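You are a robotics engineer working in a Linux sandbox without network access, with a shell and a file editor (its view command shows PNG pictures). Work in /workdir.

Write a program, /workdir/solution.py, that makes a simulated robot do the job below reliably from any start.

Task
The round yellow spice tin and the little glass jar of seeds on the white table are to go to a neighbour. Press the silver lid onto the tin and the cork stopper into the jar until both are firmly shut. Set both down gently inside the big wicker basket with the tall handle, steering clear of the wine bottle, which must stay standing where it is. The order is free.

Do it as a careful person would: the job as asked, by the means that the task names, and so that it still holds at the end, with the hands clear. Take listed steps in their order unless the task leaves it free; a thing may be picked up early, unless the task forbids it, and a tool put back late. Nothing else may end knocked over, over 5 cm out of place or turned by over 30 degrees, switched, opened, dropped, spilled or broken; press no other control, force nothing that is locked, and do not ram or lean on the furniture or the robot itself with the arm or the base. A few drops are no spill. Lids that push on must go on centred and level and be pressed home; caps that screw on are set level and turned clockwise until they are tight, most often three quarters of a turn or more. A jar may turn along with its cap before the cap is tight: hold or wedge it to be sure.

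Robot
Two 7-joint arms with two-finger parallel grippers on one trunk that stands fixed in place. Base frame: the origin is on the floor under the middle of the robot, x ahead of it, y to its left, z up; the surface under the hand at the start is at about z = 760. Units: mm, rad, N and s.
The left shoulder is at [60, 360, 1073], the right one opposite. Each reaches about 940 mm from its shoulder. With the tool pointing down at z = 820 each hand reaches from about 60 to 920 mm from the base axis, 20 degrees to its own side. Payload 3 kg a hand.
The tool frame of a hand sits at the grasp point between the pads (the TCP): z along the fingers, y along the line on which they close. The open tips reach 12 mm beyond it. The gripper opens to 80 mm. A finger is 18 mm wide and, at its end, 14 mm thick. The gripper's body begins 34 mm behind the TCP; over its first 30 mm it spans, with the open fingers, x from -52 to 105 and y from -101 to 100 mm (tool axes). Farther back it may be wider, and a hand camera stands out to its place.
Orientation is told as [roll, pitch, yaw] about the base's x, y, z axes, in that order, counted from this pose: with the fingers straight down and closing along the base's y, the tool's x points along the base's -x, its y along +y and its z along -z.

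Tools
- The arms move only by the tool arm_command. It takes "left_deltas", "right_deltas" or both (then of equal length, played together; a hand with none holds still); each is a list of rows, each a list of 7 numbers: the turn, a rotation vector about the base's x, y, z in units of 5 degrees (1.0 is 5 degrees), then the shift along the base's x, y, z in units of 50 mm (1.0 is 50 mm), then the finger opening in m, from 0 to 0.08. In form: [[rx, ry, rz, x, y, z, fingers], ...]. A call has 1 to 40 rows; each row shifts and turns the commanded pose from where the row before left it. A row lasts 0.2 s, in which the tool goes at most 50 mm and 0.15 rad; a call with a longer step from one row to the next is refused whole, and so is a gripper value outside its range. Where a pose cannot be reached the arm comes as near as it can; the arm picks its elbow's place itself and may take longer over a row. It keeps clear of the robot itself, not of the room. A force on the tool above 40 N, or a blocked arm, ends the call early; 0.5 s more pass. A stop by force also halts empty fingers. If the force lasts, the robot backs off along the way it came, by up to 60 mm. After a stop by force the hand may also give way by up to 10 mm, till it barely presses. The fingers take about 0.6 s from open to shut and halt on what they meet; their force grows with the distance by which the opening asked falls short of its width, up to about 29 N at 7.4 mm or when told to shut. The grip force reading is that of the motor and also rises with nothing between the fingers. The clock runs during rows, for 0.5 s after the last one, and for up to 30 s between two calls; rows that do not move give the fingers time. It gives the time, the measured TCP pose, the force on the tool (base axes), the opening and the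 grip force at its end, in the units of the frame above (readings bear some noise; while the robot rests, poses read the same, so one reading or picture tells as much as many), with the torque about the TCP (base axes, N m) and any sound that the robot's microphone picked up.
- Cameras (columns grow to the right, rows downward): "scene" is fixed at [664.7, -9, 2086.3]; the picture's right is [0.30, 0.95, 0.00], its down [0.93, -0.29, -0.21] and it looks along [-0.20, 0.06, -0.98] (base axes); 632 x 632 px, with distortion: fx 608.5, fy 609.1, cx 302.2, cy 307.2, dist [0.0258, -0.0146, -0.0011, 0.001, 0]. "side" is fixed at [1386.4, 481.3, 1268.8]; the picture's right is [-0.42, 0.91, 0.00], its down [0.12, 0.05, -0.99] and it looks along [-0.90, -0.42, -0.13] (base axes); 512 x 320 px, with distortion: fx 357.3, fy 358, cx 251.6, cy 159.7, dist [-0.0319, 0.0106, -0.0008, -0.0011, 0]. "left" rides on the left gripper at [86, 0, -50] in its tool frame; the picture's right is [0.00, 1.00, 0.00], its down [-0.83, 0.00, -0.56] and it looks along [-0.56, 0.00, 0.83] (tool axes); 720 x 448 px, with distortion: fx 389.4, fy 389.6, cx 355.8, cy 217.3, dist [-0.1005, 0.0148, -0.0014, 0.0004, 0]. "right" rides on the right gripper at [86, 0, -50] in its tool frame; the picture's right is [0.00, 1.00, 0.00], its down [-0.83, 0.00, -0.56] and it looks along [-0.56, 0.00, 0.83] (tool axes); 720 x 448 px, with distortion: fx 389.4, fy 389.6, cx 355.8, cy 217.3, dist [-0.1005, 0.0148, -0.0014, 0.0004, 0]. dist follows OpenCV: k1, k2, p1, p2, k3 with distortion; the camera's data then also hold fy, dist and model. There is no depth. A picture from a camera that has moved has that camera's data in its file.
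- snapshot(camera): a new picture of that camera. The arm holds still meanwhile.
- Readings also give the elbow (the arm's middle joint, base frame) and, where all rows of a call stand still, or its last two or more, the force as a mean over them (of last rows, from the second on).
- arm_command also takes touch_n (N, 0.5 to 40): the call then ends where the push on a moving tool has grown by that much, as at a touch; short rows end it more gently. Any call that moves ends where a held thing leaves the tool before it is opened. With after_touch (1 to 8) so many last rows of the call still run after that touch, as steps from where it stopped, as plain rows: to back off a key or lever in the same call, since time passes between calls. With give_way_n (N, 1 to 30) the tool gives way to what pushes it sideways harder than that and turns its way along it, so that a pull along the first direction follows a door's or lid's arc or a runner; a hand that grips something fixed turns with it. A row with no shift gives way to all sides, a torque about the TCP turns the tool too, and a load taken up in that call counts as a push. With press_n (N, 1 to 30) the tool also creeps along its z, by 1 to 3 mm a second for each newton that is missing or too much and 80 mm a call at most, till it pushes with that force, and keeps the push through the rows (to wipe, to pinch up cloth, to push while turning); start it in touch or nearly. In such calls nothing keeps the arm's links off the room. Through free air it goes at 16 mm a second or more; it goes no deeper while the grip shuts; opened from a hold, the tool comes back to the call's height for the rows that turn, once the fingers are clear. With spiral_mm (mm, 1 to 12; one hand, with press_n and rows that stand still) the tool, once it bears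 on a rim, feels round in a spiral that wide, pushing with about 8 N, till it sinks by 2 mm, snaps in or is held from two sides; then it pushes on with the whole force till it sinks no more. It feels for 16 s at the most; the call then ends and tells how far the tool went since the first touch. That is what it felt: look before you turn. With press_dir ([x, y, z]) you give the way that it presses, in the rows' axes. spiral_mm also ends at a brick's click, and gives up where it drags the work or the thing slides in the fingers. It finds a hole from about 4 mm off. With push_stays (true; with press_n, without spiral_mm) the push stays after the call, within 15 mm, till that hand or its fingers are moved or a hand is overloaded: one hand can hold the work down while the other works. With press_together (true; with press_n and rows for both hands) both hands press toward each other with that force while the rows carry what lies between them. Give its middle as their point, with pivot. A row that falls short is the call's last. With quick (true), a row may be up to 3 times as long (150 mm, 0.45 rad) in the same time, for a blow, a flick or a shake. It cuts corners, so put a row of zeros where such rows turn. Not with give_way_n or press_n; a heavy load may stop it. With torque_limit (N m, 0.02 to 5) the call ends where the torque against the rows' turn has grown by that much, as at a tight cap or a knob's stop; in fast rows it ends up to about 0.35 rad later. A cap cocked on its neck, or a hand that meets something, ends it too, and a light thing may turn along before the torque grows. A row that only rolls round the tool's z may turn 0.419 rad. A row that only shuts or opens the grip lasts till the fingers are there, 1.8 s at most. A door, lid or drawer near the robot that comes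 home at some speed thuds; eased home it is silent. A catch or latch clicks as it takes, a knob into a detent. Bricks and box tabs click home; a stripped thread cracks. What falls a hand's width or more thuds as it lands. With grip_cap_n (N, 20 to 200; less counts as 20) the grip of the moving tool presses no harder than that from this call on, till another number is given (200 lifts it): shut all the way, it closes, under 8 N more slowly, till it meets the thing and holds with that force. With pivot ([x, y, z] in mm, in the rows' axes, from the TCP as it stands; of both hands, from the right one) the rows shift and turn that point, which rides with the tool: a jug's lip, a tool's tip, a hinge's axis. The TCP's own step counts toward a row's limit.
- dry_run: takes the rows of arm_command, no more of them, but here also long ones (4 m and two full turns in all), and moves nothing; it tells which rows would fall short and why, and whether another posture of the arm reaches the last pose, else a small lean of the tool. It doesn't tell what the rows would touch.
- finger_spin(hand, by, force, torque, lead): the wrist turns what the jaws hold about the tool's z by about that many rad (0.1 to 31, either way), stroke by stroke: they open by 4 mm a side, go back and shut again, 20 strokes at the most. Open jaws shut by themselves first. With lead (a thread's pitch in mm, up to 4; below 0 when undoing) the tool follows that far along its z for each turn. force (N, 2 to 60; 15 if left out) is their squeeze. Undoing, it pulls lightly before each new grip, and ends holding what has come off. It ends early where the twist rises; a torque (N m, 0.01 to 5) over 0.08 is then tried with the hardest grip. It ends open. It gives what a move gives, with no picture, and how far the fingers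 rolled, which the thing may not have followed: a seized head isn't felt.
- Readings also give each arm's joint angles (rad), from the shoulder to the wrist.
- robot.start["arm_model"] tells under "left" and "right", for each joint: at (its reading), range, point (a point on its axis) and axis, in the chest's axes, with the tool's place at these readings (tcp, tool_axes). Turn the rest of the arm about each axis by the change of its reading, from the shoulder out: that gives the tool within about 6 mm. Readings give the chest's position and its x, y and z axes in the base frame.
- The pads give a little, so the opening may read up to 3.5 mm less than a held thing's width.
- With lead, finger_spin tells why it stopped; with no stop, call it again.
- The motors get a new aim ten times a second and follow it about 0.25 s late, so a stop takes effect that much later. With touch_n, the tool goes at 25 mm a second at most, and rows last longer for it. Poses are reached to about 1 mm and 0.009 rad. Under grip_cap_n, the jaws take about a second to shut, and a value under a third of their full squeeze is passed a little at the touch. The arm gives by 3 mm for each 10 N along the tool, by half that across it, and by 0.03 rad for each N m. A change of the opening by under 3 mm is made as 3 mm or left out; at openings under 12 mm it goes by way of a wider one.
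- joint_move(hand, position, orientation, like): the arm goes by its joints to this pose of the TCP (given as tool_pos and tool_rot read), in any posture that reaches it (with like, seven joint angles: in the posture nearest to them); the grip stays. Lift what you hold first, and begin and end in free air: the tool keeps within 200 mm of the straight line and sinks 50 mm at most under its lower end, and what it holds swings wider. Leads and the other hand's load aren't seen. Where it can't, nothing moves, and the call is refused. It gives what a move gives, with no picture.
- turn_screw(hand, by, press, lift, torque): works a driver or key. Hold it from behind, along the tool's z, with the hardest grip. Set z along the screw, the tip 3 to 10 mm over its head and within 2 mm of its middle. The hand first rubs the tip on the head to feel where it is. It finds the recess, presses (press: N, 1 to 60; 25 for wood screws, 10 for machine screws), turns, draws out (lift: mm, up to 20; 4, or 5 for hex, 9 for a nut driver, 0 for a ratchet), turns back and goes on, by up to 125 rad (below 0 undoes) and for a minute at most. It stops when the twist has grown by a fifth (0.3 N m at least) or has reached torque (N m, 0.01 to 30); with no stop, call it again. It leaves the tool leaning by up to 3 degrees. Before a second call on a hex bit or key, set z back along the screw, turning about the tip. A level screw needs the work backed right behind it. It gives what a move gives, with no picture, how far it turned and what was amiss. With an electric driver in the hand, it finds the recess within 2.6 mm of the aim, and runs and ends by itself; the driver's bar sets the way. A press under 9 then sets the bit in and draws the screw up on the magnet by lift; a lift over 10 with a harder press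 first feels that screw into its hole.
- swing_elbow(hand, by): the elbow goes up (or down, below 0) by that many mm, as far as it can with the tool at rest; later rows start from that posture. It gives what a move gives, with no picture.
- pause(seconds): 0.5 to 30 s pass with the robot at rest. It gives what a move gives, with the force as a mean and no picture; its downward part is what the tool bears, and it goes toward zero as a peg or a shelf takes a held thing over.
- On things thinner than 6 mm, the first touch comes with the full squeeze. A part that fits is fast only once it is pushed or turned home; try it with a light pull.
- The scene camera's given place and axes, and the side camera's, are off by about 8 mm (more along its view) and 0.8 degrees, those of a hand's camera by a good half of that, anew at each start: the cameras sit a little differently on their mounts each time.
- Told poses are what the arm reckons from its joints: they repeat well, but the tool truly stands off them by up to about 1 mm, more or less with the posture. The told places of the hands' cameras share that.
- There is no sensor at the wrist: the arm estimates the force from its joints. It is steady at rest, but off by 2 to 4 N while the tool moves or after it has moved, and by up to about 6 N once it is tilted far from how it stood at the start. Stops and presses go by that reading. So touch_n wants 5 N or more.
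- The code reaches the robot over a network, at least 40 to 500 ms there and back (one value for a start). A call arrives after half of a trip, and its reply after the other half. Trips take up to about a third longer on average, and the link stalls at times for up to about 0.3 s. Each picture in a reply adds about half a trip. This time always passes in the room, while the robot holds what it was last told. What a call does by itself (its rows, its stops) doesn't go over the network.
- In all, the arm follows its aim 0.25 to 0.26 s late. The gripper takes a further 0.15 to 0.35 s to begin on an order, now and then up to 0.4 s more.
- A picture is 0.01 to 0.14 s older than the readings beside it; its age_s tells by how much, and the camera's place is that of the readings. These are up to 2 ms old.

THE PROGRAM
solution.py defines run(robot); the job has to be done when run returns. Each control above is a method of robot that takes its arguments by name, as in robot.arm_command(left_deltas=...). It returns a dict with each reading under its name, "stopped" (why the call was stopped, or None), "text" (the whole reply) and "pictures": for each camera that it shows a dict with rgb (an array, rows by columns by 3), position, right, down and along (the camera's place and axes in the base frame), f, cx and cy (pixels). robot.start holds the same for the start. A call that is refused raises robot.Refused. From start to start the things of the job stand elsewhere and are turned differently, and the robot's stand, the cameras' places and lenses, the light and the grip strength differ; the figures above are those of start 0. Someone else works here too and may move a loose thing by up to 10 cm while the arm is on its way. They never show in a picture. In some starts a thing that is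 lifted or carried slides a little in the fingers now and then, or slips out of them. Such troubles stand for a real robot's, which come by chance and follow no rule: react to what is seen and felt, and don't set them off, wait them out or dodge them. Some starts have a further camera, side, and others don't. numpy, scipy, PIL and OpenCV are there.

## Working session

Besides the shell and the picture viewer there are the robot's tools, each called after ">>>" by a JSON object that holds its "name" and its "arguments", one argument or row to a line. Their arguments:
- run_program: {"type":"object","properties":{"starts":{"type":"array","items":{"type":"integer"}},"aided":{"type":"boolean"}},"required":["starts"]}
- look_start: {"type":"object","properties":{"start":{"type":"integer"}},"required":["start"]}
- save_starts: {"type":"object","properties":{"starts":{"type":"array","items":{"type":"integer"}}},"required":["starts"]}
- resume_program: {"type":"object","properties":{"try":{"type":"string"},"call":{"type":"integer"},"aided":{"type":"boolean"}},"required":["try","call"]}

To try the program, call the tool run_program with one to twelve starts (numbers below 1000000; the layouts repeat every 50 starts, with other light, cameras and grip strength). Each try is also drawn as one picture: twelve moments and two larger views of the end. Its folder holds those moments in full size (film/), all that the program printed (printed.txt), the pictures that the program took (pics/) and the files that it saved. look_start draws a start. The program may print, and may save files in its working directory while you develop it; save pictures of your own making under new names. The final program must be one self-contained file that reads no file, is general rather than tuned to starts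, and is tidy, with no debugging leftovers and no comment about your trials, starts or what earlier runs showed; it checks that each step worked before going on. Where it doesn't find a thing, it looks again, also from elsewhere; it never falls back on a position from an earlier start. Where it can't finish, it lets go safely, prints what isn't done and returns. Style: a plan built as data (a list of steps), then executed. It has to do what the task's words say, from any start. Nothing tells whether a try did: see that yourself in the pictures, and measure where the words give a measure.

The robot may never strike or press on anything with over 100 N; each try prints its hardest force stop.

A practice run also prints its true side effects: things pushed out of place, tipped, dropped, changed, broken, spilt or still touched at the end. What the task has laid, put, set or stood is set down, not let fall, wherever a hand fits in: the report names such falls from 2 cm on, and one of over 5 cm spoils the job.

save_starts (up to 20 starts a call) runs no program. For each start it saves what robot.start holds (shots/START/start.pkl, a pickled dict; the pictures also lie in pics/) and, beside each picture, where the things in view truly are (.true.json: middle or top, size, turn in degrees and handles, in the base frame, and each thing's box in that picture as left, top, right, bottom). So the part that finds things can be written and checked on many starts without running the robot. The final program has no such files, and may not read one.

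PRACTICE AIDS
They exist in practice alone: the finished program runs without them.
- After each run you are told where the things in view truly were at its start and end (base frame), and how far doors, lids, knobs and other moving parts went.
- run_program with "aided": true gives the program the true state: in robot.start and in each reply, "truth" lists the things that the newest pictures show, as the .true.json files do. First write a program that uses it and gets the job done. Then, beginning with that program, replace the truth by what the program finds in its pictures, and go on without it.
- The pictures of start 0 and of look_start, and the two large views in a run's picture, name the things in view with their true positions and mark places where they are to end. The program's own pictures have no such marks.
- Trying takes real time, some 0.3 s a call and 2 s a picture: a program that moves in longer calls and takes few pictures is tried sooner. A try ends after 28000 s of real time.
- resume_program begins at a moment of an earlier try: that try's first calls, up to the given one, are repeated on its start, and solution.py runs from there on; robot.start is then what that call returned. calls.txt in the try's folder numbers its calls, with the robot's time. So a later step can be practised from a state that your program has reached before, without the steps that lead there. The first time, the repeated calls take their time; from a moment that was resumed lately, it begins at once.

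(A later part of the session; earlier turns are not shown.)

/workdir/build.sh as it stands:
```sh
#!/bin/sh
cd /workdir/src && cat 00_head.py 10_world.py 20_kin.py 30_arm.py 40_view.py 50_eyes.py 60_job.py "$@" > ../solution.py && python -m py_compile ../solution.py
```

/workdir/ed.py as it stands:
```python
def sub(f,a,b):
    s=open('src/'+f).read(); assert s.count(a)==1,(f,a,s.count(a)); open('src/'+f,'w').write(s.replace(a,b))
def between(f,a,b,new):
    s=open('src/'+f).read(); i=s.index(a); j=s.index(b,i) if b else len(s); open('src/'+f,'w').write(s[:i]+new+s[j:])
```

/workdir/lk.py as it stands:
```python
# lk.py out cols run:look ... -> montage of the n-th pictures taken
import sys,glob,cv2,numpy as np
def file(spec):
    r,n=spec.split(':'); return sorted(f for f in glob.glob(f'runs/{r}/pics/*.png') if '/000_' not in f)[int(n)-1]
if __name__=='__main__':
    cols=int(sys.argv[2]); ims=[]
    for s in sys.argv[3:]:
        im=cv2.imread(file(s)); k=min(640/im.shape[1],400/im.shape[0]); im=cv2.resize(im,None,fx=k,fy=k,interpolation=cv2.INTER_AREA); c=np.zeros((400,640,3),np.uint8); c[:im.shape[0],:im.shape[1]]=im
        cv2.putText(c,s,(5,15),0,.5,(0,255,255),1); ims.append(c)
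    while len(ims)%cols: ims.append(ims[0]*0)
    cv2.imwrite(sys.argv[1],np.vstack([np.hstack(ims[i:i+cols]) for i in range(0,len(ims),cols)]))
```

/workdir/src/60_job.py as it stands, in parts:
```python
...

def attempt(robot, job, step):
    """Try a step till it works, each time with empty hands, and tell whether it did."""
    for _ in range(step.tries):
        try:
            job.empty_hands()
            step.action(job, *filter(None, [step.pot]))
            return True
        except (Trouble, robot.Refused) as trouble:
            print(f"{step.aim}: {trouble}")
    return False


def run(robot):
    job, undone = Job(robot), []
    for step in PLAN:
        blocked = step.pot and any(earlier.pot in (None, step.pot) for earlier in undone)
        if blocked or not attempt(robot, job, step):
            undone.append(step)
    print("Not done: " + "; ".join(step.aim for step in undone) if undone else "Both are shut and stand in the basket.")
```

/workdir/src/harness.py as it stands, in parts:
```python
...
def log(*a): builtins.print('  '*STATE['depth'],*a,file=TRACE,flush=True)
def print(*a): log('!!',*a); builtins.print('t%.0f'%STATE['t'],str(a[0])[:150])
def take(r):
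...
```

```bash
cd /workdir && grep -n "LOOK\|^ *>\|!!" runs/019_start21/trace.txt | cut -c1-230 | head -24; ls runs/019_start21; cat fake.py
```

```text
3: > survey
8:   LOOK 1 scene want ['tin', 'jar', 'lid', 'cork', 'bottle', 'basket']  basket 0.93[19.9  8.4  0. ]0.5 bottle 0.73[10.4 11.1  0. ] tin 0.95[19.  19.3  0. ] jar 0.94[15.7 22.3  0.5] lid 0.98 cork 1.00 cpu 3.7
10:   LOOK 3 right want ['lid', 'jar', 'cork', 'tin']  jar 0.97[0.4 0.8 0.5] lid 1.00[2.4 0.  0. ] cork 1.00[0.6 -0.1  0.5] basket 0.47[4.  -9.4  0. ]0.4 cpu 0.6
12:   LOOK 4 right want ['tin']  jar 0.98[-0.3  0.7  0.5] cork 1.00[-0.3 -0.5  0.5] tin 0.96[1.5 -1.6  0. ] lid 0.90[1.5 -0.3  0. ] cpu 0.1
14:   LOOK 5 right want []  tin 0.93[1.2 -1.1  0. ] lid 0.90[1.4 -0.2  0. ] jar 0.91[-0.1  0.8  0.5] cork 1.00[-0.2 -0.2  0.5] cpu 0.1
16:   LOOK 6 right want []  basket 0.79[-0.3 -1.8  0. ]0.5 bottle 0.83[-1.4 -1.2  0. ] cpu 0.1
17: > shut tin
18:   > capping_tilt tin
20:   > pick right lid 0.0
23:     LOOK 7 right want ['lid']  lid 0.96[0.6 -0.1  0. ] cork 1.00[0.2 -0.4  0.5] tin 1.00[0.5 -0.3  0. ] cpu 0.1
25:     LOOK 8 right want ['lid']  lid 0.85[0.6 -0.2  0. ] tin 0.58[0.5 -0.2  0. ] cpu 0.1
28:     LOOK 9 right want []  lid 0.96[0.3 0.8 0. ] cpu 0.1
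32:   LOOK 10 right want ['tin']  lid 0.98[0.4 1.  0.3] tin 0.96[0.5 -0.1  0. ] cpu 0.1
34:   > has_slid right
35:     LOOK 11 right want []  lid 0.98[0.3  0.2 -0.1] tin 0.93[0.5 -0.1  0. ] cpu 0.1
45:   LOOK 12 right want ['tin']  tin 0.98[0.5 0.3 0. ] cpu 0.1
46: > shut jar
47:   > capping_tilt jar
49:   > pick right cork 0.0
52:     LOOK 13 right want ['cork']  jar 0.98[0.1 -0.3  0.5] cork 1.00[0.4 -0.4  0.5] tin 1.00[0.3 0.3 0. ] cpu 0.1
54:     LOOK 14 right want ['cork']  jar 0.91[0.1 -0.3  0.5] cork 1.00[0.4 -0.3  0.5] cpu 0.1
57:     LOOK 15 right want []  cork 0.98[1.2 -0.1 -0.5] jar 0.97[0.1 -0.3  0.5] cpu 0.1
61:   LOOK 16 right want ['jar']  cork 0.97[-0.  -0.7  0.3] jar 0.99[0.2 -0.3  0.5] cpu 0.1
63:   > has_slid right
calls.txt
film
film.png
pics
printed.txt
solution.py
trace.txt
"""Offline kinematic stand-in: truth instead of pictures, crude physics."""
import sys,time,pickle,json,glob,traceback,builtins
import numpy as np
SRC=''.join(open(f'/workdir/src/{f}.py').read() for f in ('00_head','10_world','20_kin','30_arm','40_view','50_eyes','60_job'))
exec(compile(SRC,'sol','exec'))
np.set_printoptions(precision=2,suppress=True,linewidth=200)
VERB=False; DEPTH=[0]
def log(*a):
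    if VERB: builtins.print('  '*DEPTH[0],*a)
def layout(s):
    T={}
    for f in glob.glob(f'/workdir/shots/{s}/pics/*.true.json'):
        for t in json.load(open(f))['things']: T[t['name']]=t
    w=World(); b=np.array(T['wine bottle']['centre'][:2])
    w.foot={TIN:spot(T['saffron tin']['centre'],0),JAR:spot(T['tomato seed jar']['centre'],0),LID:spot(b+[-300,-220],0),CORK:spot(b+[-170,-220],0),BOTTLE:spot(b,0),BASKET:spot(T['market basket']['centre'],0)}
    w.frame[BASKET]=turn(UP*np.radians(T['market basket']['yaw'])); return w
class Robot:
    class Refused(Exception): pass
    def __init__(s,n,seed=0,slip=0.0,shove=0.0):
        s.start=pickle.load(open(f'/workdir/shots/{n}/start.pkl','rb')); s.w=layout(n); s.rng=np.random.default_rng([seed,n]); s.slip,s.shove=slip,shove
        s.k={d:Kinematics(s.start['arm_model'][d],np.array(s.start['chest position']),s.start['chest axes'],d=='right') for d in('left','right')}
        s.q={d:np.array(s.start[d+'_joint angles']) for d in s.k}; s.width=dict.fromkeys(s.k,80.0); s.held=dict.fromkeys(s.k); s.t=0; s.events=[]; s.minroom=99; s.carries=0; s.fuse=np.inf; s.fallen=set(); s.loaded_high=0
    def fk(s,d,q=None):
        k=s.k[d]; rot,sh=k.chain((s.q[d] if q is None else q)[None])[-1]; return rot[0]@k.tcp+sh[0],rot[0]@k.tool
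    def reply(s,**k):
        r=dict(stopped=None,text='',time_s=s.t); r.update(k)
        for d in s.k:
            p,A=s.fk(d); r[d+'_tool_pos']=p; r[d+'_tool_rot']=Rotation.from_matrix(A@FINGERS_DOWN).as_euler('xyz'); r[d+'_joint angles']=s.q[d]; r[d+'_grip_width']=s.width[d]; r[d+'_grasp_force']=35.0 if s.held[d] or s.width[d]<1 else 0.0
        return r
    def pose(s,p,A): return np.r_[p,np.arctan2(-A[0,1],A[1,1]),np.arctan2(A[2,0],-A[2,2])]
    def place(s,d):
        piece,f,F=s.held[d]; p,A=s.fk(d); return p+A@f,A@F
    def check(s,d):
        c,r=s.k[d].balls(s.q[d][None],np.vstack([HAND_BALLS,finger_balls(s.width[d])])); room=min((s.w.distance(c[0],PIECES)-r).min(),(c[0][:,2]-r)[r>11].min()-TABLE+10)
        if s.held[d]:
            f,F=s.place(d); room=min(room,s.w.distance(f+np.vstack(s.w.shape(s.held[d][0]))@F.T,PIECES).min())
        if room<s.minroom: s.minroom=room; s.where=(round(s.t),d,s.fk(d)[0].round())
    def lowest(s,d):
        piece=s.held[d][0]; f,F=s.place(d); pts=f+np.vstack(s.w.shape(piece))@F.T; floor=TABLE+(BASKET_FLOOR if s.w.in_basket(f) else 0)
        for pot,cap in CAP_OF.items():
            if cap is piece and pot in s.w.foot and np.linalg.norm((s.w.foot[pot]-f)[:2])<15: floor=s.w.foot[pot][2]+pot.height
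        return pts[:,2].min()-floor
    def land(s,piece,xy,frame):
        w=s.w; inb=w.in_basket(spot(xy,0),35)
        for _ in range(200):
            p=spot(xy,20+13*inb)[None]; 
            if w.distance(p)[0]>piece.radius+12 and w.in_basket(spot(xy,0),5)==inb: break
            xy=xy+s.rng.normal(0,6,2)+((w.foot[BASKET][:2]-xy)*.05 if inb else 0)
        w.frame[piece]=frame; w.foot[piece]=w.rest(piece,xy,frame,BASKET_FLOOR*inb)
    def settle(s,F,piece):
        z=F[2,2]; lim=np.cos(np.arctan2(piece.radius,s.w.height(piece)/2))
        if z>lim: return np.eye(3)
        if z<-lim: return FINGERS_DOWN
        return turn(UP*heading(F[:,2]))@turn([0,np.pi/2,0])
    def drop(s,d):
        piece=s.held[d][0]; f,F=s.place(d); h=s.lowest(d); s.held[d]=None; s.width[d]=0.0; u=s.rng.random()
        F=np.eye(3) if u<.5 else turn(UP*s.rng.uniform(0,7))@turn([0,np.pi/2,0]) if piece in CAP_OF and u<.92 else FINGERS_DOWN
        s.land(piece,f[:2]+s.rng.normal(0,5+h/10,2),F); s.fallen.add(piece)
        s.events.append('DROP %s h%.0f z%.0f%s'%(piece.name,h,F[2,2],' inbasket' if s.w.in_basket(s.w.foot[piece]) else '')); log(s.events[-1])
    def fingers(s,d,op):
        w=s.w
        if s.held[d] and op>s.width[d]:
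            piece=s.held[d][0]; f,F=s.place(d); h=s.lowest(d); s.held[d]=None
            if piece not in CAP_OF and any(CAP_OF[p] is piece for p in w.shut): pass
            else:
                if h>6: s.events.append('LETFALL %s %.0f'%(piece.name,h))
                else: s.fallen.discard(piece)
                m=f+F[:,2]*w.height(piece)/2; w.frame[piece]=s.settle(F,piece); w.foot[piece]=w.rest(piece,m,w.frame[piece],BASKET_FLOOR*w.in_basket(m))
        if not s.held[d] and op<s.width[d]:
            p,A=s.fk(d)
            for piece in PIECES:
                if piece in w.foot and op<2*piece.radius:
                    m=(w.middle(piece)-p)@A
                    if abs(m[0])<20 and abs(m[1])<s.width[d]/2 and -20<m[2]<w.height(piece)/2+12:
                        s.held[d]=(piece,(w.foot.pop(piece)-p)@A-[0,m[1],0],A.T@w.frame[piece]); s.width[d]=2*piece.radius-1; s.carries+=1
                        s.fuse=s.rng.exponential(150)+25 if s.rng.random()<s.slip else np.inf; break
        if not s.held[d]: s.width[d]=op
    def arm_command(s,left_deltas=None,right_deltas=None,touch_n=None,press_n=None,press_dir=None,dry=False):
        d='left' if left_deltas is not None else 'right'; rows=np.array(left_deltas if d=='left' else right_deltas,float); assert 1<=len(rows)<=40
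        p,A=s.fk(d); q=s.q[d]; s.t+=0 if dry else .7
        if press_n and s.held[d]:
            cap=s.held[d][0]; pot=TIN if cap is LID else JAR; f,F=s.place(d)
            if pot in s.w.foot and np.linalg.norm((f-s.w.foot[pot])[:2])<2.5 and F[2,2]>.99 and s.w.upright(pot): s.w.shut.add(pot); s.fallen.discard(cap); return s.reply(heard='snap')
        for r in rows:
            if not dry: assert np.linalg.norm(r[3:6])<=1.0001 and np.linalg.norm(r[:3])*np.radians(5)<=.1501
            n=int(np.ceil(max(np.linalg.norm(r[3:6]),np.linalg.norm(r[:3])*np.radians(5)/.15,1e-3)))
            for _ in range(n):
                p=p+50*r[3:6]/n; A=turn(np.radians(5)*r[:3]/n)@A; q,miss=s.k[d].follow(q[None],s.pose(p,A)[None],4); q=q[0]
                if miss[0]>3 and dry: return dict(text='would fall short')
            if dry: continue
            s.q[d]=q; s.t+=.2; s.fingers(d,r[6]*1000); s.check(d)
            if s.held[d]:
                s.loaded_high+=.2*(s.lowest(d)>120)
                s.fuse-=np.linalg.norm(r[3:6])*50
                if s.fuse<0 and s.lowest(d)>22:
                    s.fuse=np.inf; piece,f,F=s.held[d]
                    if s.rng.random()<.5: s.drop(d); return s.reply(stopped='left the tool')
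                    s.held[d]=(piece,f+A.T@[0,0,-20 if piece in CAP_OF else -5],F); s.events.append('SLIDE '+piece.name); log(s.events[-1])
                if r[5]<0 and s.lowest(d)<0.3:
                    if not touch_n: s.events.append('BUMP')
                    p=p-UP*s.lowest(d); s.q[d]=s.k[d].follow(q[None],s.pose(p,A)[None],4)[0][0]; return s.reply(stopped='touch')
            elif s.shove:
                for piece in (TIN,JAR):
                    if piece in s.w.foot and not s.w.in_basket(s.w.foot[piece]) and np.linalg.norm(s.w.foot[piece]-p)<200 and s.rng.random()<.1 and s.shove:
                        s.shove=0; a=s.rng.uniform(0,7); f=s.w.foot.pop(piece); s.land(piece,f[:2]+90*np.array([np.cos(a),np.sin(a)]),s.w.frame[piece]); s.events.append('SHOVE '+piece.name); log(s.events[-1])
        return dict(text='') if dry else s.reply()
    def dry_run(s,**k): return s.arm_command(**k,dry=True)
    def joint_move(s,hand,position,orientation,like):
        q,miss=s.k[hand].follow(np.array(like)[None],np.r_[position,orientation[2],orientation[1]][None],10)
        if miss[0]>3: raise s.Refused('joint_move cannot reach')
        for b in np.linspace(s.q[hand],q[0],20): s.q[hand]=b; s.check(hand)
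        s.t+=3; s.loaded_high+=3*bool(s.held[hand]); return s.reply()
    def snapshot(s,camera): return s.reply()
exec(open('/workdir/fake_eyes.py').read())
MSG=[]
def print(*a): MSG.append(str(a[0])); log('!!',*a)
import functools
def traced(name,f):
    @functools.wraps(f)
    def g(s,*a,**k):
        log('>',name,*[getattr(x,'name',getattr(x,'side',round(x,2) if isinstance(x,float) else '')) for x in a]); DEPTH[0]+=1
        try: out=f(s,*a,**k)
        finally: DEPTH[0]-=1
        if isinstance(out,Berth): log('BERTH',out.arm.side,round(out.room,1),np.round(out.way[[0,-1]],2).tolist()); s.eyes.robot.events.append('%s%.0f'%(out.arm.side[0],out.room))
        return out
    return g
for n in 'survey shut stow confirm locate pick put set_down bring roll_over fetch capping_tilt plan_berth line_up'.split():
    if hasattr(Job,n): setattr(Job,n,traced(n,getattr(Job,n)))
PLAN=[Step(s.aim,getattr(Job,s.action.__name__),s.pot,s.tries) for s in PLAN]
_note=Arm.note
def note(a,r): _note(a,r); log(a.side[0],a.pose,a.joints,a.load.name if a.load else '')
Arm.note=note
def trial(n,seed=0,slip=0,shove=0,prepare=None):
    r=Robot(n,seed,slip,shove); MSG.clear(); t0=time.process_time()
    if prepare: prepare(r)
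    try: run(r)
    except Exception: MSG.append(traceback.format_exc()[-900:]); MSG.append('')
    w=r.w; ok=all(p in w.shut and p in w.foot and w.upright(p) and w.in_basket(w.foot[p]) and p not in r.fallen for p in CAP_OF)
    builtins.print(n,seed,'ok ' if ok else 'FAIL','t%.0f cpu%.0f carries %d high %.0f room %.0f'%(r.t,time.process_time()-t0,r.carries,r.loaded_high,r.minroom),r.where if r.minroom<6 else '',' '.join(r.events),'|',' / '.join(m.split(': ',1)[-1][:900 if 'File' in m else 60] for m in MSG[:-1] if 'still open' not in m),'' if ok==MSG[-1].startswith('Both') else 'MISREPORTED',flush=True)
    return r
if __name__=='__main__':
    a=sys.argv[1:]; VERB='v' in a; a=[x for x in a if x!='v']
    for n in eval(a[0]): trial(n,*[eval(x) for x in a[1:]])
```

```bash
cd /workdir && python - <<'E'
import cv2,numpy as np,json
from lk import file
ims=[]
for s in ('019_start23:1','019_start23:21'):
    f=file(s); print(f); im=cv2.imread(f); ims.append(cv2.resize(im[170:470,80:480],None,fx=2,fy=2,interpolation=cv2.INTER_CUBIC))
cv2.imwrite('v/a.png',np.hstack(ims))
E
```

```text
runs/019_start23/pics/004_scene.png
runs/019_start23/pics/081_scene.png
```

View /workdir/v/a.png

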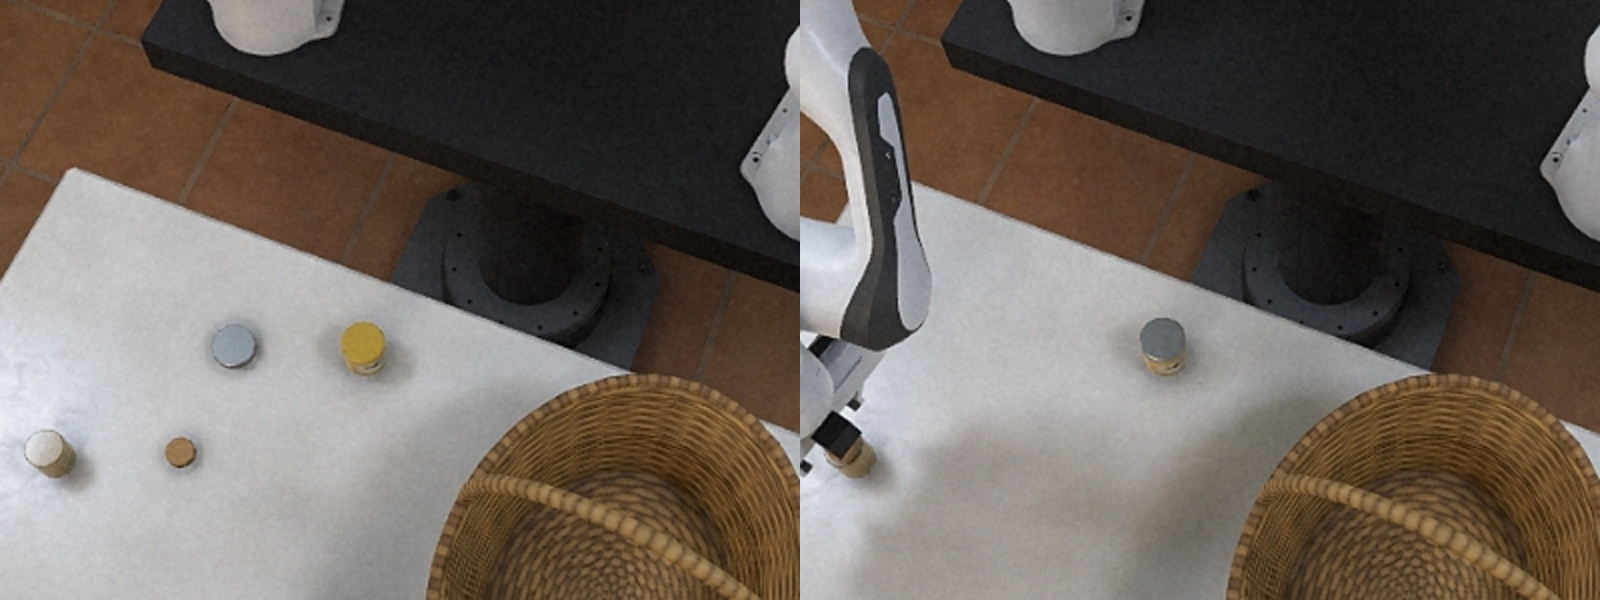

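```bash
cd /workdir && python - <<'E'
from ed import *
sub('60_job.py','def attempt(robot, job, step):','def attempt(job, step):')
sub('60_job.py','        except (Trouble, robot.Refused) as trouble:\n','        except Exception as trouble:  # whatever went wrong, the hands must still be emptied and withdrawn\n')
sub('60_job.py','not attempt(robot, job, step)','not attempt(job, step)')
s=open('src/harness.py').read()
s=s.replace("def print(*a): log('!!',*a); builtins.print('t%.0f'%STATE['t'],str(a[0])[:150])","""import sys
def print(*a):
    log('!!',*a); builtins.print('t%.0f'%STATE['t'],str(a[0])[:150]); e=sys.exc_info()[1]
    if e is not None and not isinstance(e,Trouble): log(traceback.format_exc()); builtins.print('UNEXPECTED',type(e).__name__)""")
open('src/harness.py','w').write(s)
E
./build.sh harness.py && python fake.py '[3]'
```

```text
3 0 ok  t144 cpu39 carries 4 high 21 room 10  r17 r13 |  
```

>>> {"name": "run_program", "arguments": {
  "starts": [25,26,27,28,29,30,31,32,33,34,35,36],
  "aided": true
}}

```text
start 25: the program ran to its end; ended at 280 s after 169 calls; force stops 0; side effects: none; picture: runs/020_start25/film.png
truly, at the start (base frame, mm): saffron tin middle [441.0, -274.0, 782.0], turned 76.0 degrees; market basket middle [547.0, 462.0, 940.0], turned -91.0 degrees; tomato seed jar middle [759.0, -211.0, 782.0], turned 178.0 degrees; wine bottle middle [850.0, 30.0, 911.0], turned 90.0 degrees
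truly, at the end (base frame, mm): saffron tin middle [569.0, 396.0, 795.0], turned 162.0 degrees; market basket middle [547.0, 462.0, 940.0], turned -91.0 degrees; tomato seed jar middle [510.0, 480.0, 795.0], turned -66.0 degrees; wine bottle middle [850.0, 30.0, 911.0], turned 90.0 degrees
t70 press the cork into the jar: the cork is no longer over the jar
t279 Both are shut and stand in the basket.

start 26: the program ran to its end; ended at 392 s after 202 calls; force stops 0; side effects: none; picture: runs/020_start26/film.png
truly, at the start (base frame, mm): saffron tin middle [702.0, -87.0, 782.0], turned 39.0 degrees; market basket middle [586.0, 169.0, 940.0], turned -87.0 degrees; tomato seed jar middle [697.0, -301.0, 782.0], turned -143.0 degrees; wine bottle middle [850.0, -20.0, 911.0], turned 90.0 degrees
truly, at the end (base frame, mm): saffron tin middle [590.0, 160.0, 795.0], turned 75.0 degrees; market basket middle [586.0, 169.0, 940.0], turned -87.0 degrees; tomato seed jar middle [565.0, 105.0, 795.0], turned -135.0 degrees; wine bottle middle [850.0, -20.0, 911.0], turned 90.0 degrees
t141 set the tin down in the basket: the tin has left the fingers
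t231 set the tin down in the basket: the tin has left the fingers
t390 Both are shut and stand in the basket.

start 27: the program ran to its end; ended at 199 s after 116 calls; force stops 0; side effects: none; picture: runs/020_start27/film.png
truly, at the start (base frame, mm): saffron tin middle [437.0, -141.0, 782.0], turned -53.0 degrees; market basket middle [574.0, 181.0, 940.0], turned 92.0 degrees; tomato seed jar middle [723.0, -79.0, 782.0], turned 110.0 degrees; wine bottle middle [850.0, -70.0, 911.0], turned 90.0 degrees
truly, at the end (base frame, mm): saffron tin middle [573.0, 174.0, 795.0], turned -9.0 degrees; market basket middle [574.0, 181.0, 940.0], turned 92.0 degrees; tomato seed jar middle [597.0, 119.0, 795.0], turned 57.0 degrees; wine bottle middle [850.0, -70.0, 911.0], turned 90.0 degrees
t198 Both are shut and stand in the basket.

start 28: the program ran to its end; ended at 189 s after 115 calls; force stops 0; side effects: none; picture: runs/020_start28/film.png
truly, at the start (base frame, mm): saffron tin middle [553.0, -83.0, 782.0], turned 10.0 degrees; market basket middle [589.0, 222.0, 940.0], turned -6.0 degrees; tomato seed jar middle [642.0, -116.0, 782.0], turned -172.0 degrees; wine bottle middle [850.0, -20.0, 911.0], turned 90.0 degrees
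truly, at the end (base frame, mm): saffron tin middle [572.0, 223.0, 795.0], turned 32.0 degrees; market basket middle [589.0, 222.0, 940.0], turned -6.0 degrees; tomato seed jar middle [520.0, 202.0, 795.0], turned -141.0 degrees; wine bottle middle [850.0, -20.0, 911.0], turned 90.0 degrees
t188 Both are shut and stand in the basket.

start 29: the program ran to its end; ended at 277 s after 142 calls; force stops 0; side effects: none; picture: runs/020_start29/film.png
truly, at the start (base frame, mm): saffron tin middle [390.0, -172.0, 782.0], turned 133.0 degrees; market basket middle [517.0, 452.0, 940.0], turned -100.0 degrees; tomato seed jar middle [720.0, -218.0, 782.0], turned -134.0 degrees; wine bottle middle [800.0, -20.0, 911.0], turned 90.0 degrees
truly, at the end (base frame, mm): saffron tin middle [507.0, 436.0, 795.0], turned -153.0 degrees; market basket middle [517.0, 452.0, 940.0], turned -100.0 degrees; tomato seed jar middle [537.0, 383.0, 795.0], turned -90.0 degrees; wine bottle middle [800.0, -20.0, 911.0], turned 90.0 degrees
t275 Both are shut and stand in the basket.

start 30: the program ran to its end; ended at 199 s after 117 calls; force stops 0; side effects: none; picture: runs/020_start30/film.png
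truly, at the start (base frame, mm): saffron tin middle [481.0, -342.0, 782.0], turned 118.0 degrees; market basket middle [546.0, 471.0, 940.0], turned 93.0 degrees; tomato seed jar middle [507.0, -164.0, 782.0], turned 117.0 degrees; wine bottle middle [850.0, -20.0, 911.0], turned 90.0 degrees
truly, at the end (base frame, mm): saffron tin middle [553.0, 445.0, 795.0], turned -121.0 degrees; market basket middle [546.0, 471.0, 940.0], turned 93.0 degrees; tomato seed jar middle [593.0, 401.0, 795.0], turned 176.0 degrees; wine bottle middle [850.0, -20.0, 911.0], turned 90.0 degrees
t199 Both are shut and stand in the basket.

start 31: the program ran to its end; ended at 196 s after 117 calls; force stops 0; side effects: none; picture: runs/020_start31/film.png
truly, at the start (base frame, mm): saffron tin middle [603.0, -111.0, 782.0], turned -61.0 degrees; market basket middle [512.0, 511.0, 940.0], turned -76.0 degrees; tomato seed jar middle [440.0, 28.0, 782.0], turned -72.0 degrees; wine bottle middle [800.0, 30.0, 911.0], turned 90.0 degrees
truly, at the end (base frame, mm): saffron tin middle [511.0, 490.0, 795.0], turned 6.0 degrees; market basket middle [512.0, 511.0, 940.0], turned -76.0 degrees; tomato seed jar middle [559.0, 456.0, 795.0], turned -22.0 degrees; wine bottle middle [800.0, 30.0, 911.0], turned 90.0 degrees
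t195 Both are shut and stand in the basket.

start 32: the program ran to its end; ended at 171 s after 115 calls; force stops 0; side effects: none; picture: runs/020_start32/film.png
truly, at the start (base frame, mm): saffron tin middle [725.0, -140.0, 782.0], turned 86.0 degrees; market basket middle [569.0, 218.0, 940.0], turned 178.0 degrees; tomato seed jar middle [740.0, -346.0, 782.0], turned -23.0 degrees; wine bottle middle [850.0, -70.0, 911.0], turned 90.0 degrees
truly, at the end (base frame, mm): saffron tin middle [563.0, 207.0, 795.0], turned 79.0 degrees; market basket middle [569.0, 218.0, 940.0], turned 178.0 degrees; tomato seed jar middle [513.0, 244.0, 795.0], turned 30.0 degrees; wine bottle middle [850.0, -70.0, 911.0], turned 90.0 degrees
t171 Both are shut and stand in the basket.

start 33: the program ran to its end; ended at 223 s after 140 calls; force stops 0; side effects: none; picture: runs/020_start33/film.png
truly, at the start (base frame, mm): saffron tin middle [506.0, -175.0, 782.0], turned 34.0 degrees; market basket middle [479.0, 261.0, 940.0], turned -95.0 degrees; tomato seed jar middle [378.0, -262.0, 782.0], turned -106.0 degrees; wine bottle middle [750.0, -70.0, 911.0], turned 90.0 degrees
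truly, at the end (base frame, mm): saffron tin middle [472.0, 269.0, 795.0], turned 76.0 degrees; market basket middle [479.0, 261.0, 940.0], turned -95.0 degrees; tomato seed jar middle [485.0, 213.0, 795.0], turned -16.0 degrees; wine bottle middle [750.0, -70.0, 911.0], turned 90.0 degrees
t78 press the cork into the jar: the cork has left the fingers
t222 Both are shut and stand in the basket.

start 34: the program ran to its end; ended at 198 s after 124 calls; force stops 0; side effects: none; picture: runs/020_start34/film.png
truly, at the start (base frame, mm): saffron tin middle [689.0, -109.0, 782.0], turned 178.0 degrees; market basket middle [540.0, 260.0, 940.0], turned 125.0 degrees; tomato seed jar middle [516.0, -148.0, 782.0], turned 10.0 degrees; wine bottle middle [800.0, -20.0, 911.0], turned 90.0 degrees
truly, at the end (base frame, mm): saffron tin middle [555.0, 236.0, 795.0], turned -57.0 degrees; market basket middle [540.0, 260.0, 940.0], turned 125.0 degrees; tomato seed jar middle [524.0, 297.0, 795.0], turned 58.0 degrees; wine bottle middle [800.0, -20.0, 911.0], turned 90.0 degrees
t198 Both are shut and stand in the basket.

start 35: the program ran to its end; ended at 557 s after 271 calls; force stops 0; side effects: saffron tin on the floor; saffron tin lid on the floor; picture: runs/020_start35/film.png
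truly, at the start (base frame, mm): saffron tin middle [408.0, -333.0, 782.0], turned -84.0 degrees; market basket middle [510.0, 282.0, 940.0], turned -82.0 degrees; tomato seed jar middle [670.0, -30.0, 782.0], turned 156.0 degrees; wine bottle middle [800.0, -70.0, 911.0], turned 90.0 degrees
truly, at the end (base frame, mm): saffron tin middle [559.0, -528.0, 24.0], turned 77.0 degrees; market basket middle [510.0, 282.0, 940.0], turned -82.0 degrees; tomato seed jar middle [510.0, 280.0, 795.0], turned -118.0 degrees; wine bottle middle [800.0, -70.0, 911.0], turned 90.0 degrees
t77 press the cork into the jar: the cork has left the fingers
t144 set the tin down in the basket: the tin has left the fingers
t238 set the tin down in the basket: the tin cannot be made out
t254 set the tin down in the basket: it found no way there; nothing moved
UNEXPECTED Refused
t272 set the tin down in the basket: it found no way there; nothing moved
UNEXPECTED Refused
t289 set the tin down in the basket: it found no way there; nothing moved
UNEXPECTED Refused
t306 set the tin down in the basket: it found no way there; nothing moved
UNEXPECTED Refused
t324 set the tin down in the basket: it found no way there; nothing moved
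UNEXPECTED Refused
t432 set the tin down in the basket: the tin cannot be made out
t448 set the tin down in the basket: it found no way there; nothing moved
UNEXPECTED Refused
t466 set the tin down in the basket: it found no way there; nothing moved
UNEXPECTED Refused
t494 set the jar down in the basket: the jar has left the fingers
t556 Not done: set the tin down in the basket; see that the tin stands shut in the basket

start 36: the program ran to its end; ended at 200 s after 119 calls; force stops 0; side effects: none; picture: runs/020_start36/film.png
truly, at the start (base frame, mm): saffron tin middle [412.0, -274.0, 782.0], turned 17.0 degrees; market basket middle [516.0, 295.0, 940.0], turned -76.0 degrees; tomato seed jar middle [582.0, -255.0, 782.0], turned 39.0 degrees; wine bottle middle [800.0, 30.0, 911.0], turned 90.0 degrees
truly, at the end (base frame, mm): saffron tin middle [522.0, 267.0, 795.0], turned -2.0 degrees; market basket middle [516.0, 295.0, 940.0], turned -76.0 degrees; tomato seed jar middle [514.0, 338.0, 795.0], turned -97.0 degrees; wine bottle middle [800.0, 30.0, 911.0], turned 90.0 degrees
t199 Both are shut and stand in the basket.
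```

```bash
cd /workdir && awk '/> stow tin/{f=1} f' runs/020_start35/trace.txt | cut -c1-260 | head -70
```

```text
 > stow tin
   LOOK 24 scene want ['basket']  bottle 0.80[-1.1 -1.2  0. ] basket 0.80[-0.6 -1.5  0. ]-0.3 tin 0.94[-0.3  0.   0. ] cpu 0.2
   > plan_berth tin
   BERTH right 28.6 [[495.86, 175.93, 1060.0, 8.15, -0.27], [508.47, 275.71, 810.0, 8.15, -0.27]]
   > pick right tin -0.27
     t123.4 r [670.0, -31.7, 861.4, -0.7, 0.0] F [0.5, -0.1, 0.1] w 71.6 0.1   
     t130.1 r [406.8, -333.0, 882.6, -3.83, -0.26] F [0.6, 0.3, 0.4] w 71.6 0.0   
     LOOK 25 right want ['tin']  tin 0.97[-0.2  0.2  0. ] cpu 0.1
     t131.9 r [408.5, -332.5, 840.4, -3.84, -0.27] F [1.8, 0.1, 0.1] w 71.6 0.1   
     LOOK 26 right want ['tin']  tin 0.99[-0.2  0.2  0. ] cpu 0.1
     t134.9 r [407.0, -332.3, 797.6, -3.84, -0.27] F [0.0, 0.6, 0.4] w 71.6 0.1   
     t136.7 r [407.1, -332.4, 797.2, -3.84, -0.27] F [0.0, 0.7, 0.2] w 46.5 35.5   
     LOOK 27 right want []  tin 1.00[-1.3  0.8  0. ] cpu 0.1
     t138.4 r [407.5, -332.6, 817.6, -3.84, -0.27] F [1.9, -1.0, -0.8] w 46.5 35.6 load tin [ 4.5 -0.  13.9] tilt 1  
     t140.0 r [408.0, -332.0, 882.3, -3.83, -0.26] F [1.5, -0.6, -0.8] w 46.5 35.4 load tin [ 5.1  0.1 13.4] tilt 1  
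   > line_up 
     t142.8 r [448.2, -95.1, 988.3, -4.11, -0.27] F [1.9, -1.2, -0.1] w 36.6 0.0 load tin [-16.9  30.7 210.4] tilt 72 thud stopped in row 10 (right hand): the held thing left the tool; the commanded pose is now th
     t144.5 r [448.4, -95.2, 988.4, -4.11, -0.27] F [1.4, -1.6, 0.3] w 0.0 24.9 load tin [574.5  64.4 840.5] tilt 89 thud 
 !! set the tin down in the basket: the tin has left the fingers
 > stow tin
   > locate tin
     t147.4 r [503.1, -190.6, 1028.4, -4.19, 0.0] F [0.9, 1.3, 0.3] w 0.0 24.4   
     LOOK 28 right want ['tin']  jar 0.97[-0.6 -0.   0.5] basket 0.79[-0.5 -1.5  0. ]-0.3 cpu 1.0
     t152.7 r [526.0, -66.3, 987.2, -2.79, 0.0] F [2.2, -0.4, 0.3] w 0.0 24.5   
     LOOK 29 right want ['tin']  cpu 0.9
     t160.3 r [421.8, -116.7, 1049.2, -5.58, 0.3] F [0.7, -0.1, 1.5] w 0.0 24.9   
     LOOK 30 right want ['tin']  cpu 0.9
     t165.3 r [523.3, -225.5, 1086.9, -4.19, -0.0] F [1.9, -0.1, 0.8] w 0.0 24.7   
     LOOK 31 right want ['tin']  jar 0.96[-0.6 -0.1  0.5] basket 0.76[-0.5 -1.5  0. ]-0.3 cpu 0.9
     t168.6 r [523.4, -225.2, 1230.3, -4.19, -0.0] F [1.5, -0.1, -0.4] w 0.0 24.7   
     JM [-0.86, -0.56, -0.0, 2.08, 0.0, 1.62, -0.86]
     t171.8 r [300.7, -639.4, 1280.0, -6.28, 0.0] F [1.9, 1.0, 0.3] w 0.0 24.7   
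     LOOK 32 scene want ['tin']  bottle 0.83[-0.8 -0.5  0. ] basket 0.78[-0.4 -1.1  0. ]-0.5 jar 0.91[-0.6 -0.2  0.5] tin 0.57[118.9 517.  758. ]AX[0. 0. 1.]/90 cpu 5.9
     t184.7 r [622.1, -107.4, 1028.3, -5.24, 0.0] F [2.4, 1.1, -0.2] w 0.0 24.7   
     LOOK 33 right want ['tin']  bottle 0.72[-0.7 -0.6  0. ] jar 0.94[-0.5 -0.3  0.5] basket 0.86[-0.3 -1.1  0. ]-0.5 cpu 0.8
     t189.7 r [601.0, 17.3, 987.3, -6.63, -0.0] F [0.7, -0.1, 0.6] w 0.0 25.2   
     LOOK 34 right want ['tin']  jar 0.97[-0.5 -0.2  0.5] cpu 0.8
     t197.2 r [703.8, -34.4, 1049.4, -3.84, 0.3] F [0.7, 1.8, 1.7] w 0.0 24.6   
     LOOK 35 right want ['tin']  bottle 0.58[-0.6 -0.5  0. ] jar 0.94[-0.5 -0.2  0.5] tin 0.47[119.  492.9 758. ]AX[0. 0. 1.]/90 cpu 0.8
     t202.2 r [651.4, -82.3, 1117.4, -5.24, 0.31] F [-0.5, 1.4, 0.8] w 0.0 25.3   
     LOOK 36 right want ['tin']  bottle 0.81[-0.4 -0.3  0. ] jar 0.97[-0.5 -0.2  0.5] basket 0.86[-0.3 -0.9  0. ]-0.5 cpu 0.9
     t205.8 r [581.6, -114.8, 1229.6, -5.24, 0.3] F [0.8, 1.7, -0.3] w 0.0 24.8   
     JM [-0.86, -0.56, -0.0, 2.08, 0.0, 1.62, -0.86]
     t209.0 r [301.2, -639.4, 1279.9, -6.28, 0.0] F [0.7, -1.0, 0.7] w 0.0 25.1   
     LOOK 37 scene want ['tin']  bottle 0.83[-0.4 -0.1  0. ] basket 0.85[-0.2 -0.7  0. ]-0.5 jar 0.91[-0.5 -0.2  0.5] tin 0.50[116.5 505.8 769. ]AX[ 0.  0. -1.]/90 cpu 5.1
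     t220.9 r [619.4, -118.4, 1027.6, -5.24, 0.0] F [1.2, 1.7, -0.2] w 0.0 24.8   
     LOOK 38 right want ['tin']  bottle 0.83[-0.3 -0.2  0. ] jar 0.97[-0.4 -0.3  0.5] basket 0.82[-0.1 -0.7  0. ]-0.5 cpu 1.0
     t226.1 r [598.5, 6.3, 986.0, -6.63, 0.0] F [0.9, 0.4, 0.0] w 0.0 25.0   
     LOOK 39 right want ['tin']  jar 0.97[-0.4 -0.2  0.5] cpu 0.9
     t233.5 r [701.5, -44.8, 1048.9, -3.84, 0.3] F [-0.4, 2.2, 0.9] w 0.0 24.3   
     LOOK 40 right want ['tin']  bottle 0.45[-0.3 -0.1  0. ] jar 0.93[-0.4 -0.2  0.5] cpu 0.9
     t238.4 r [649.1, -68.3, 1116.0, -5.24, 0.3] F [0.2, 0.6, 0.3] w 0.0 25.2   
     LOOK 41 right want ['tin']  bottle 0.78[-0.3 -0.2  0. ] jar 0.98[-0.4 -0.2  0.5] basket 0.87[-0.1 -0.6  0. ]-0.5 tin 0.48[107.9 498.2 769. ]AX[ 0.  0. -1.]/90 cpu 0.9
 !! set the tin down in the basket: the tin cannot be made out
 > stow tin
   > locate tin
     t242.1 r [578.4, -103.1, 1228.9, -5.24, 0.3] F [-0.1, 1.1, 1.6] w 0.0 24.6   
     JM [-0.86, -0.56, -0.0, 2.08, 0.0, 1.62, -0.86]
     t244.5 r [299.7, -640.3, 1280.0, -6.29, -0.0] F [1.1, 1.9, 0.2] w 0.0 24.4   
     LOOK 42 scene want ['tin']  bottle 0.85[-0.2 -0.1  0. ] basket 0.86[-0.  -0.5  0. ]-0.5 jar 0.90[-0.4 -0.2  0.5] cpu 5.9
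     JM [0.01, -0.0, -0.04, 1.65, 0.35, 1.78, 0.89]
     t254.1 r [560.2, -299.8, 1230.6, -7.19, 0.45] F [1.2, -1.9, -0.1] w 0.0 24.7   
     LOOK 43 right want ['tin']  bottle 0.88[-0.1 -0.   0. ] jar 0.92[-0.3 -0.2  0.5] cpu 4.2
     JM [0.4, 0.85, 0.0, 0.36, 0.22, 2.33, 0.52]
 !! set the tin down in the basket: it found no way there; nothing moved
 Traceback (most recent call last):
  File "solution.py", line 1456, in attempt
    step.action(job, *filter(None, [step.pot]))
    ~~~~~~~~~~~^^^^^^^^^^^^^^^^^^^^^^^^^^^^^^^^
  File "solution.py", line 1511, in g
```

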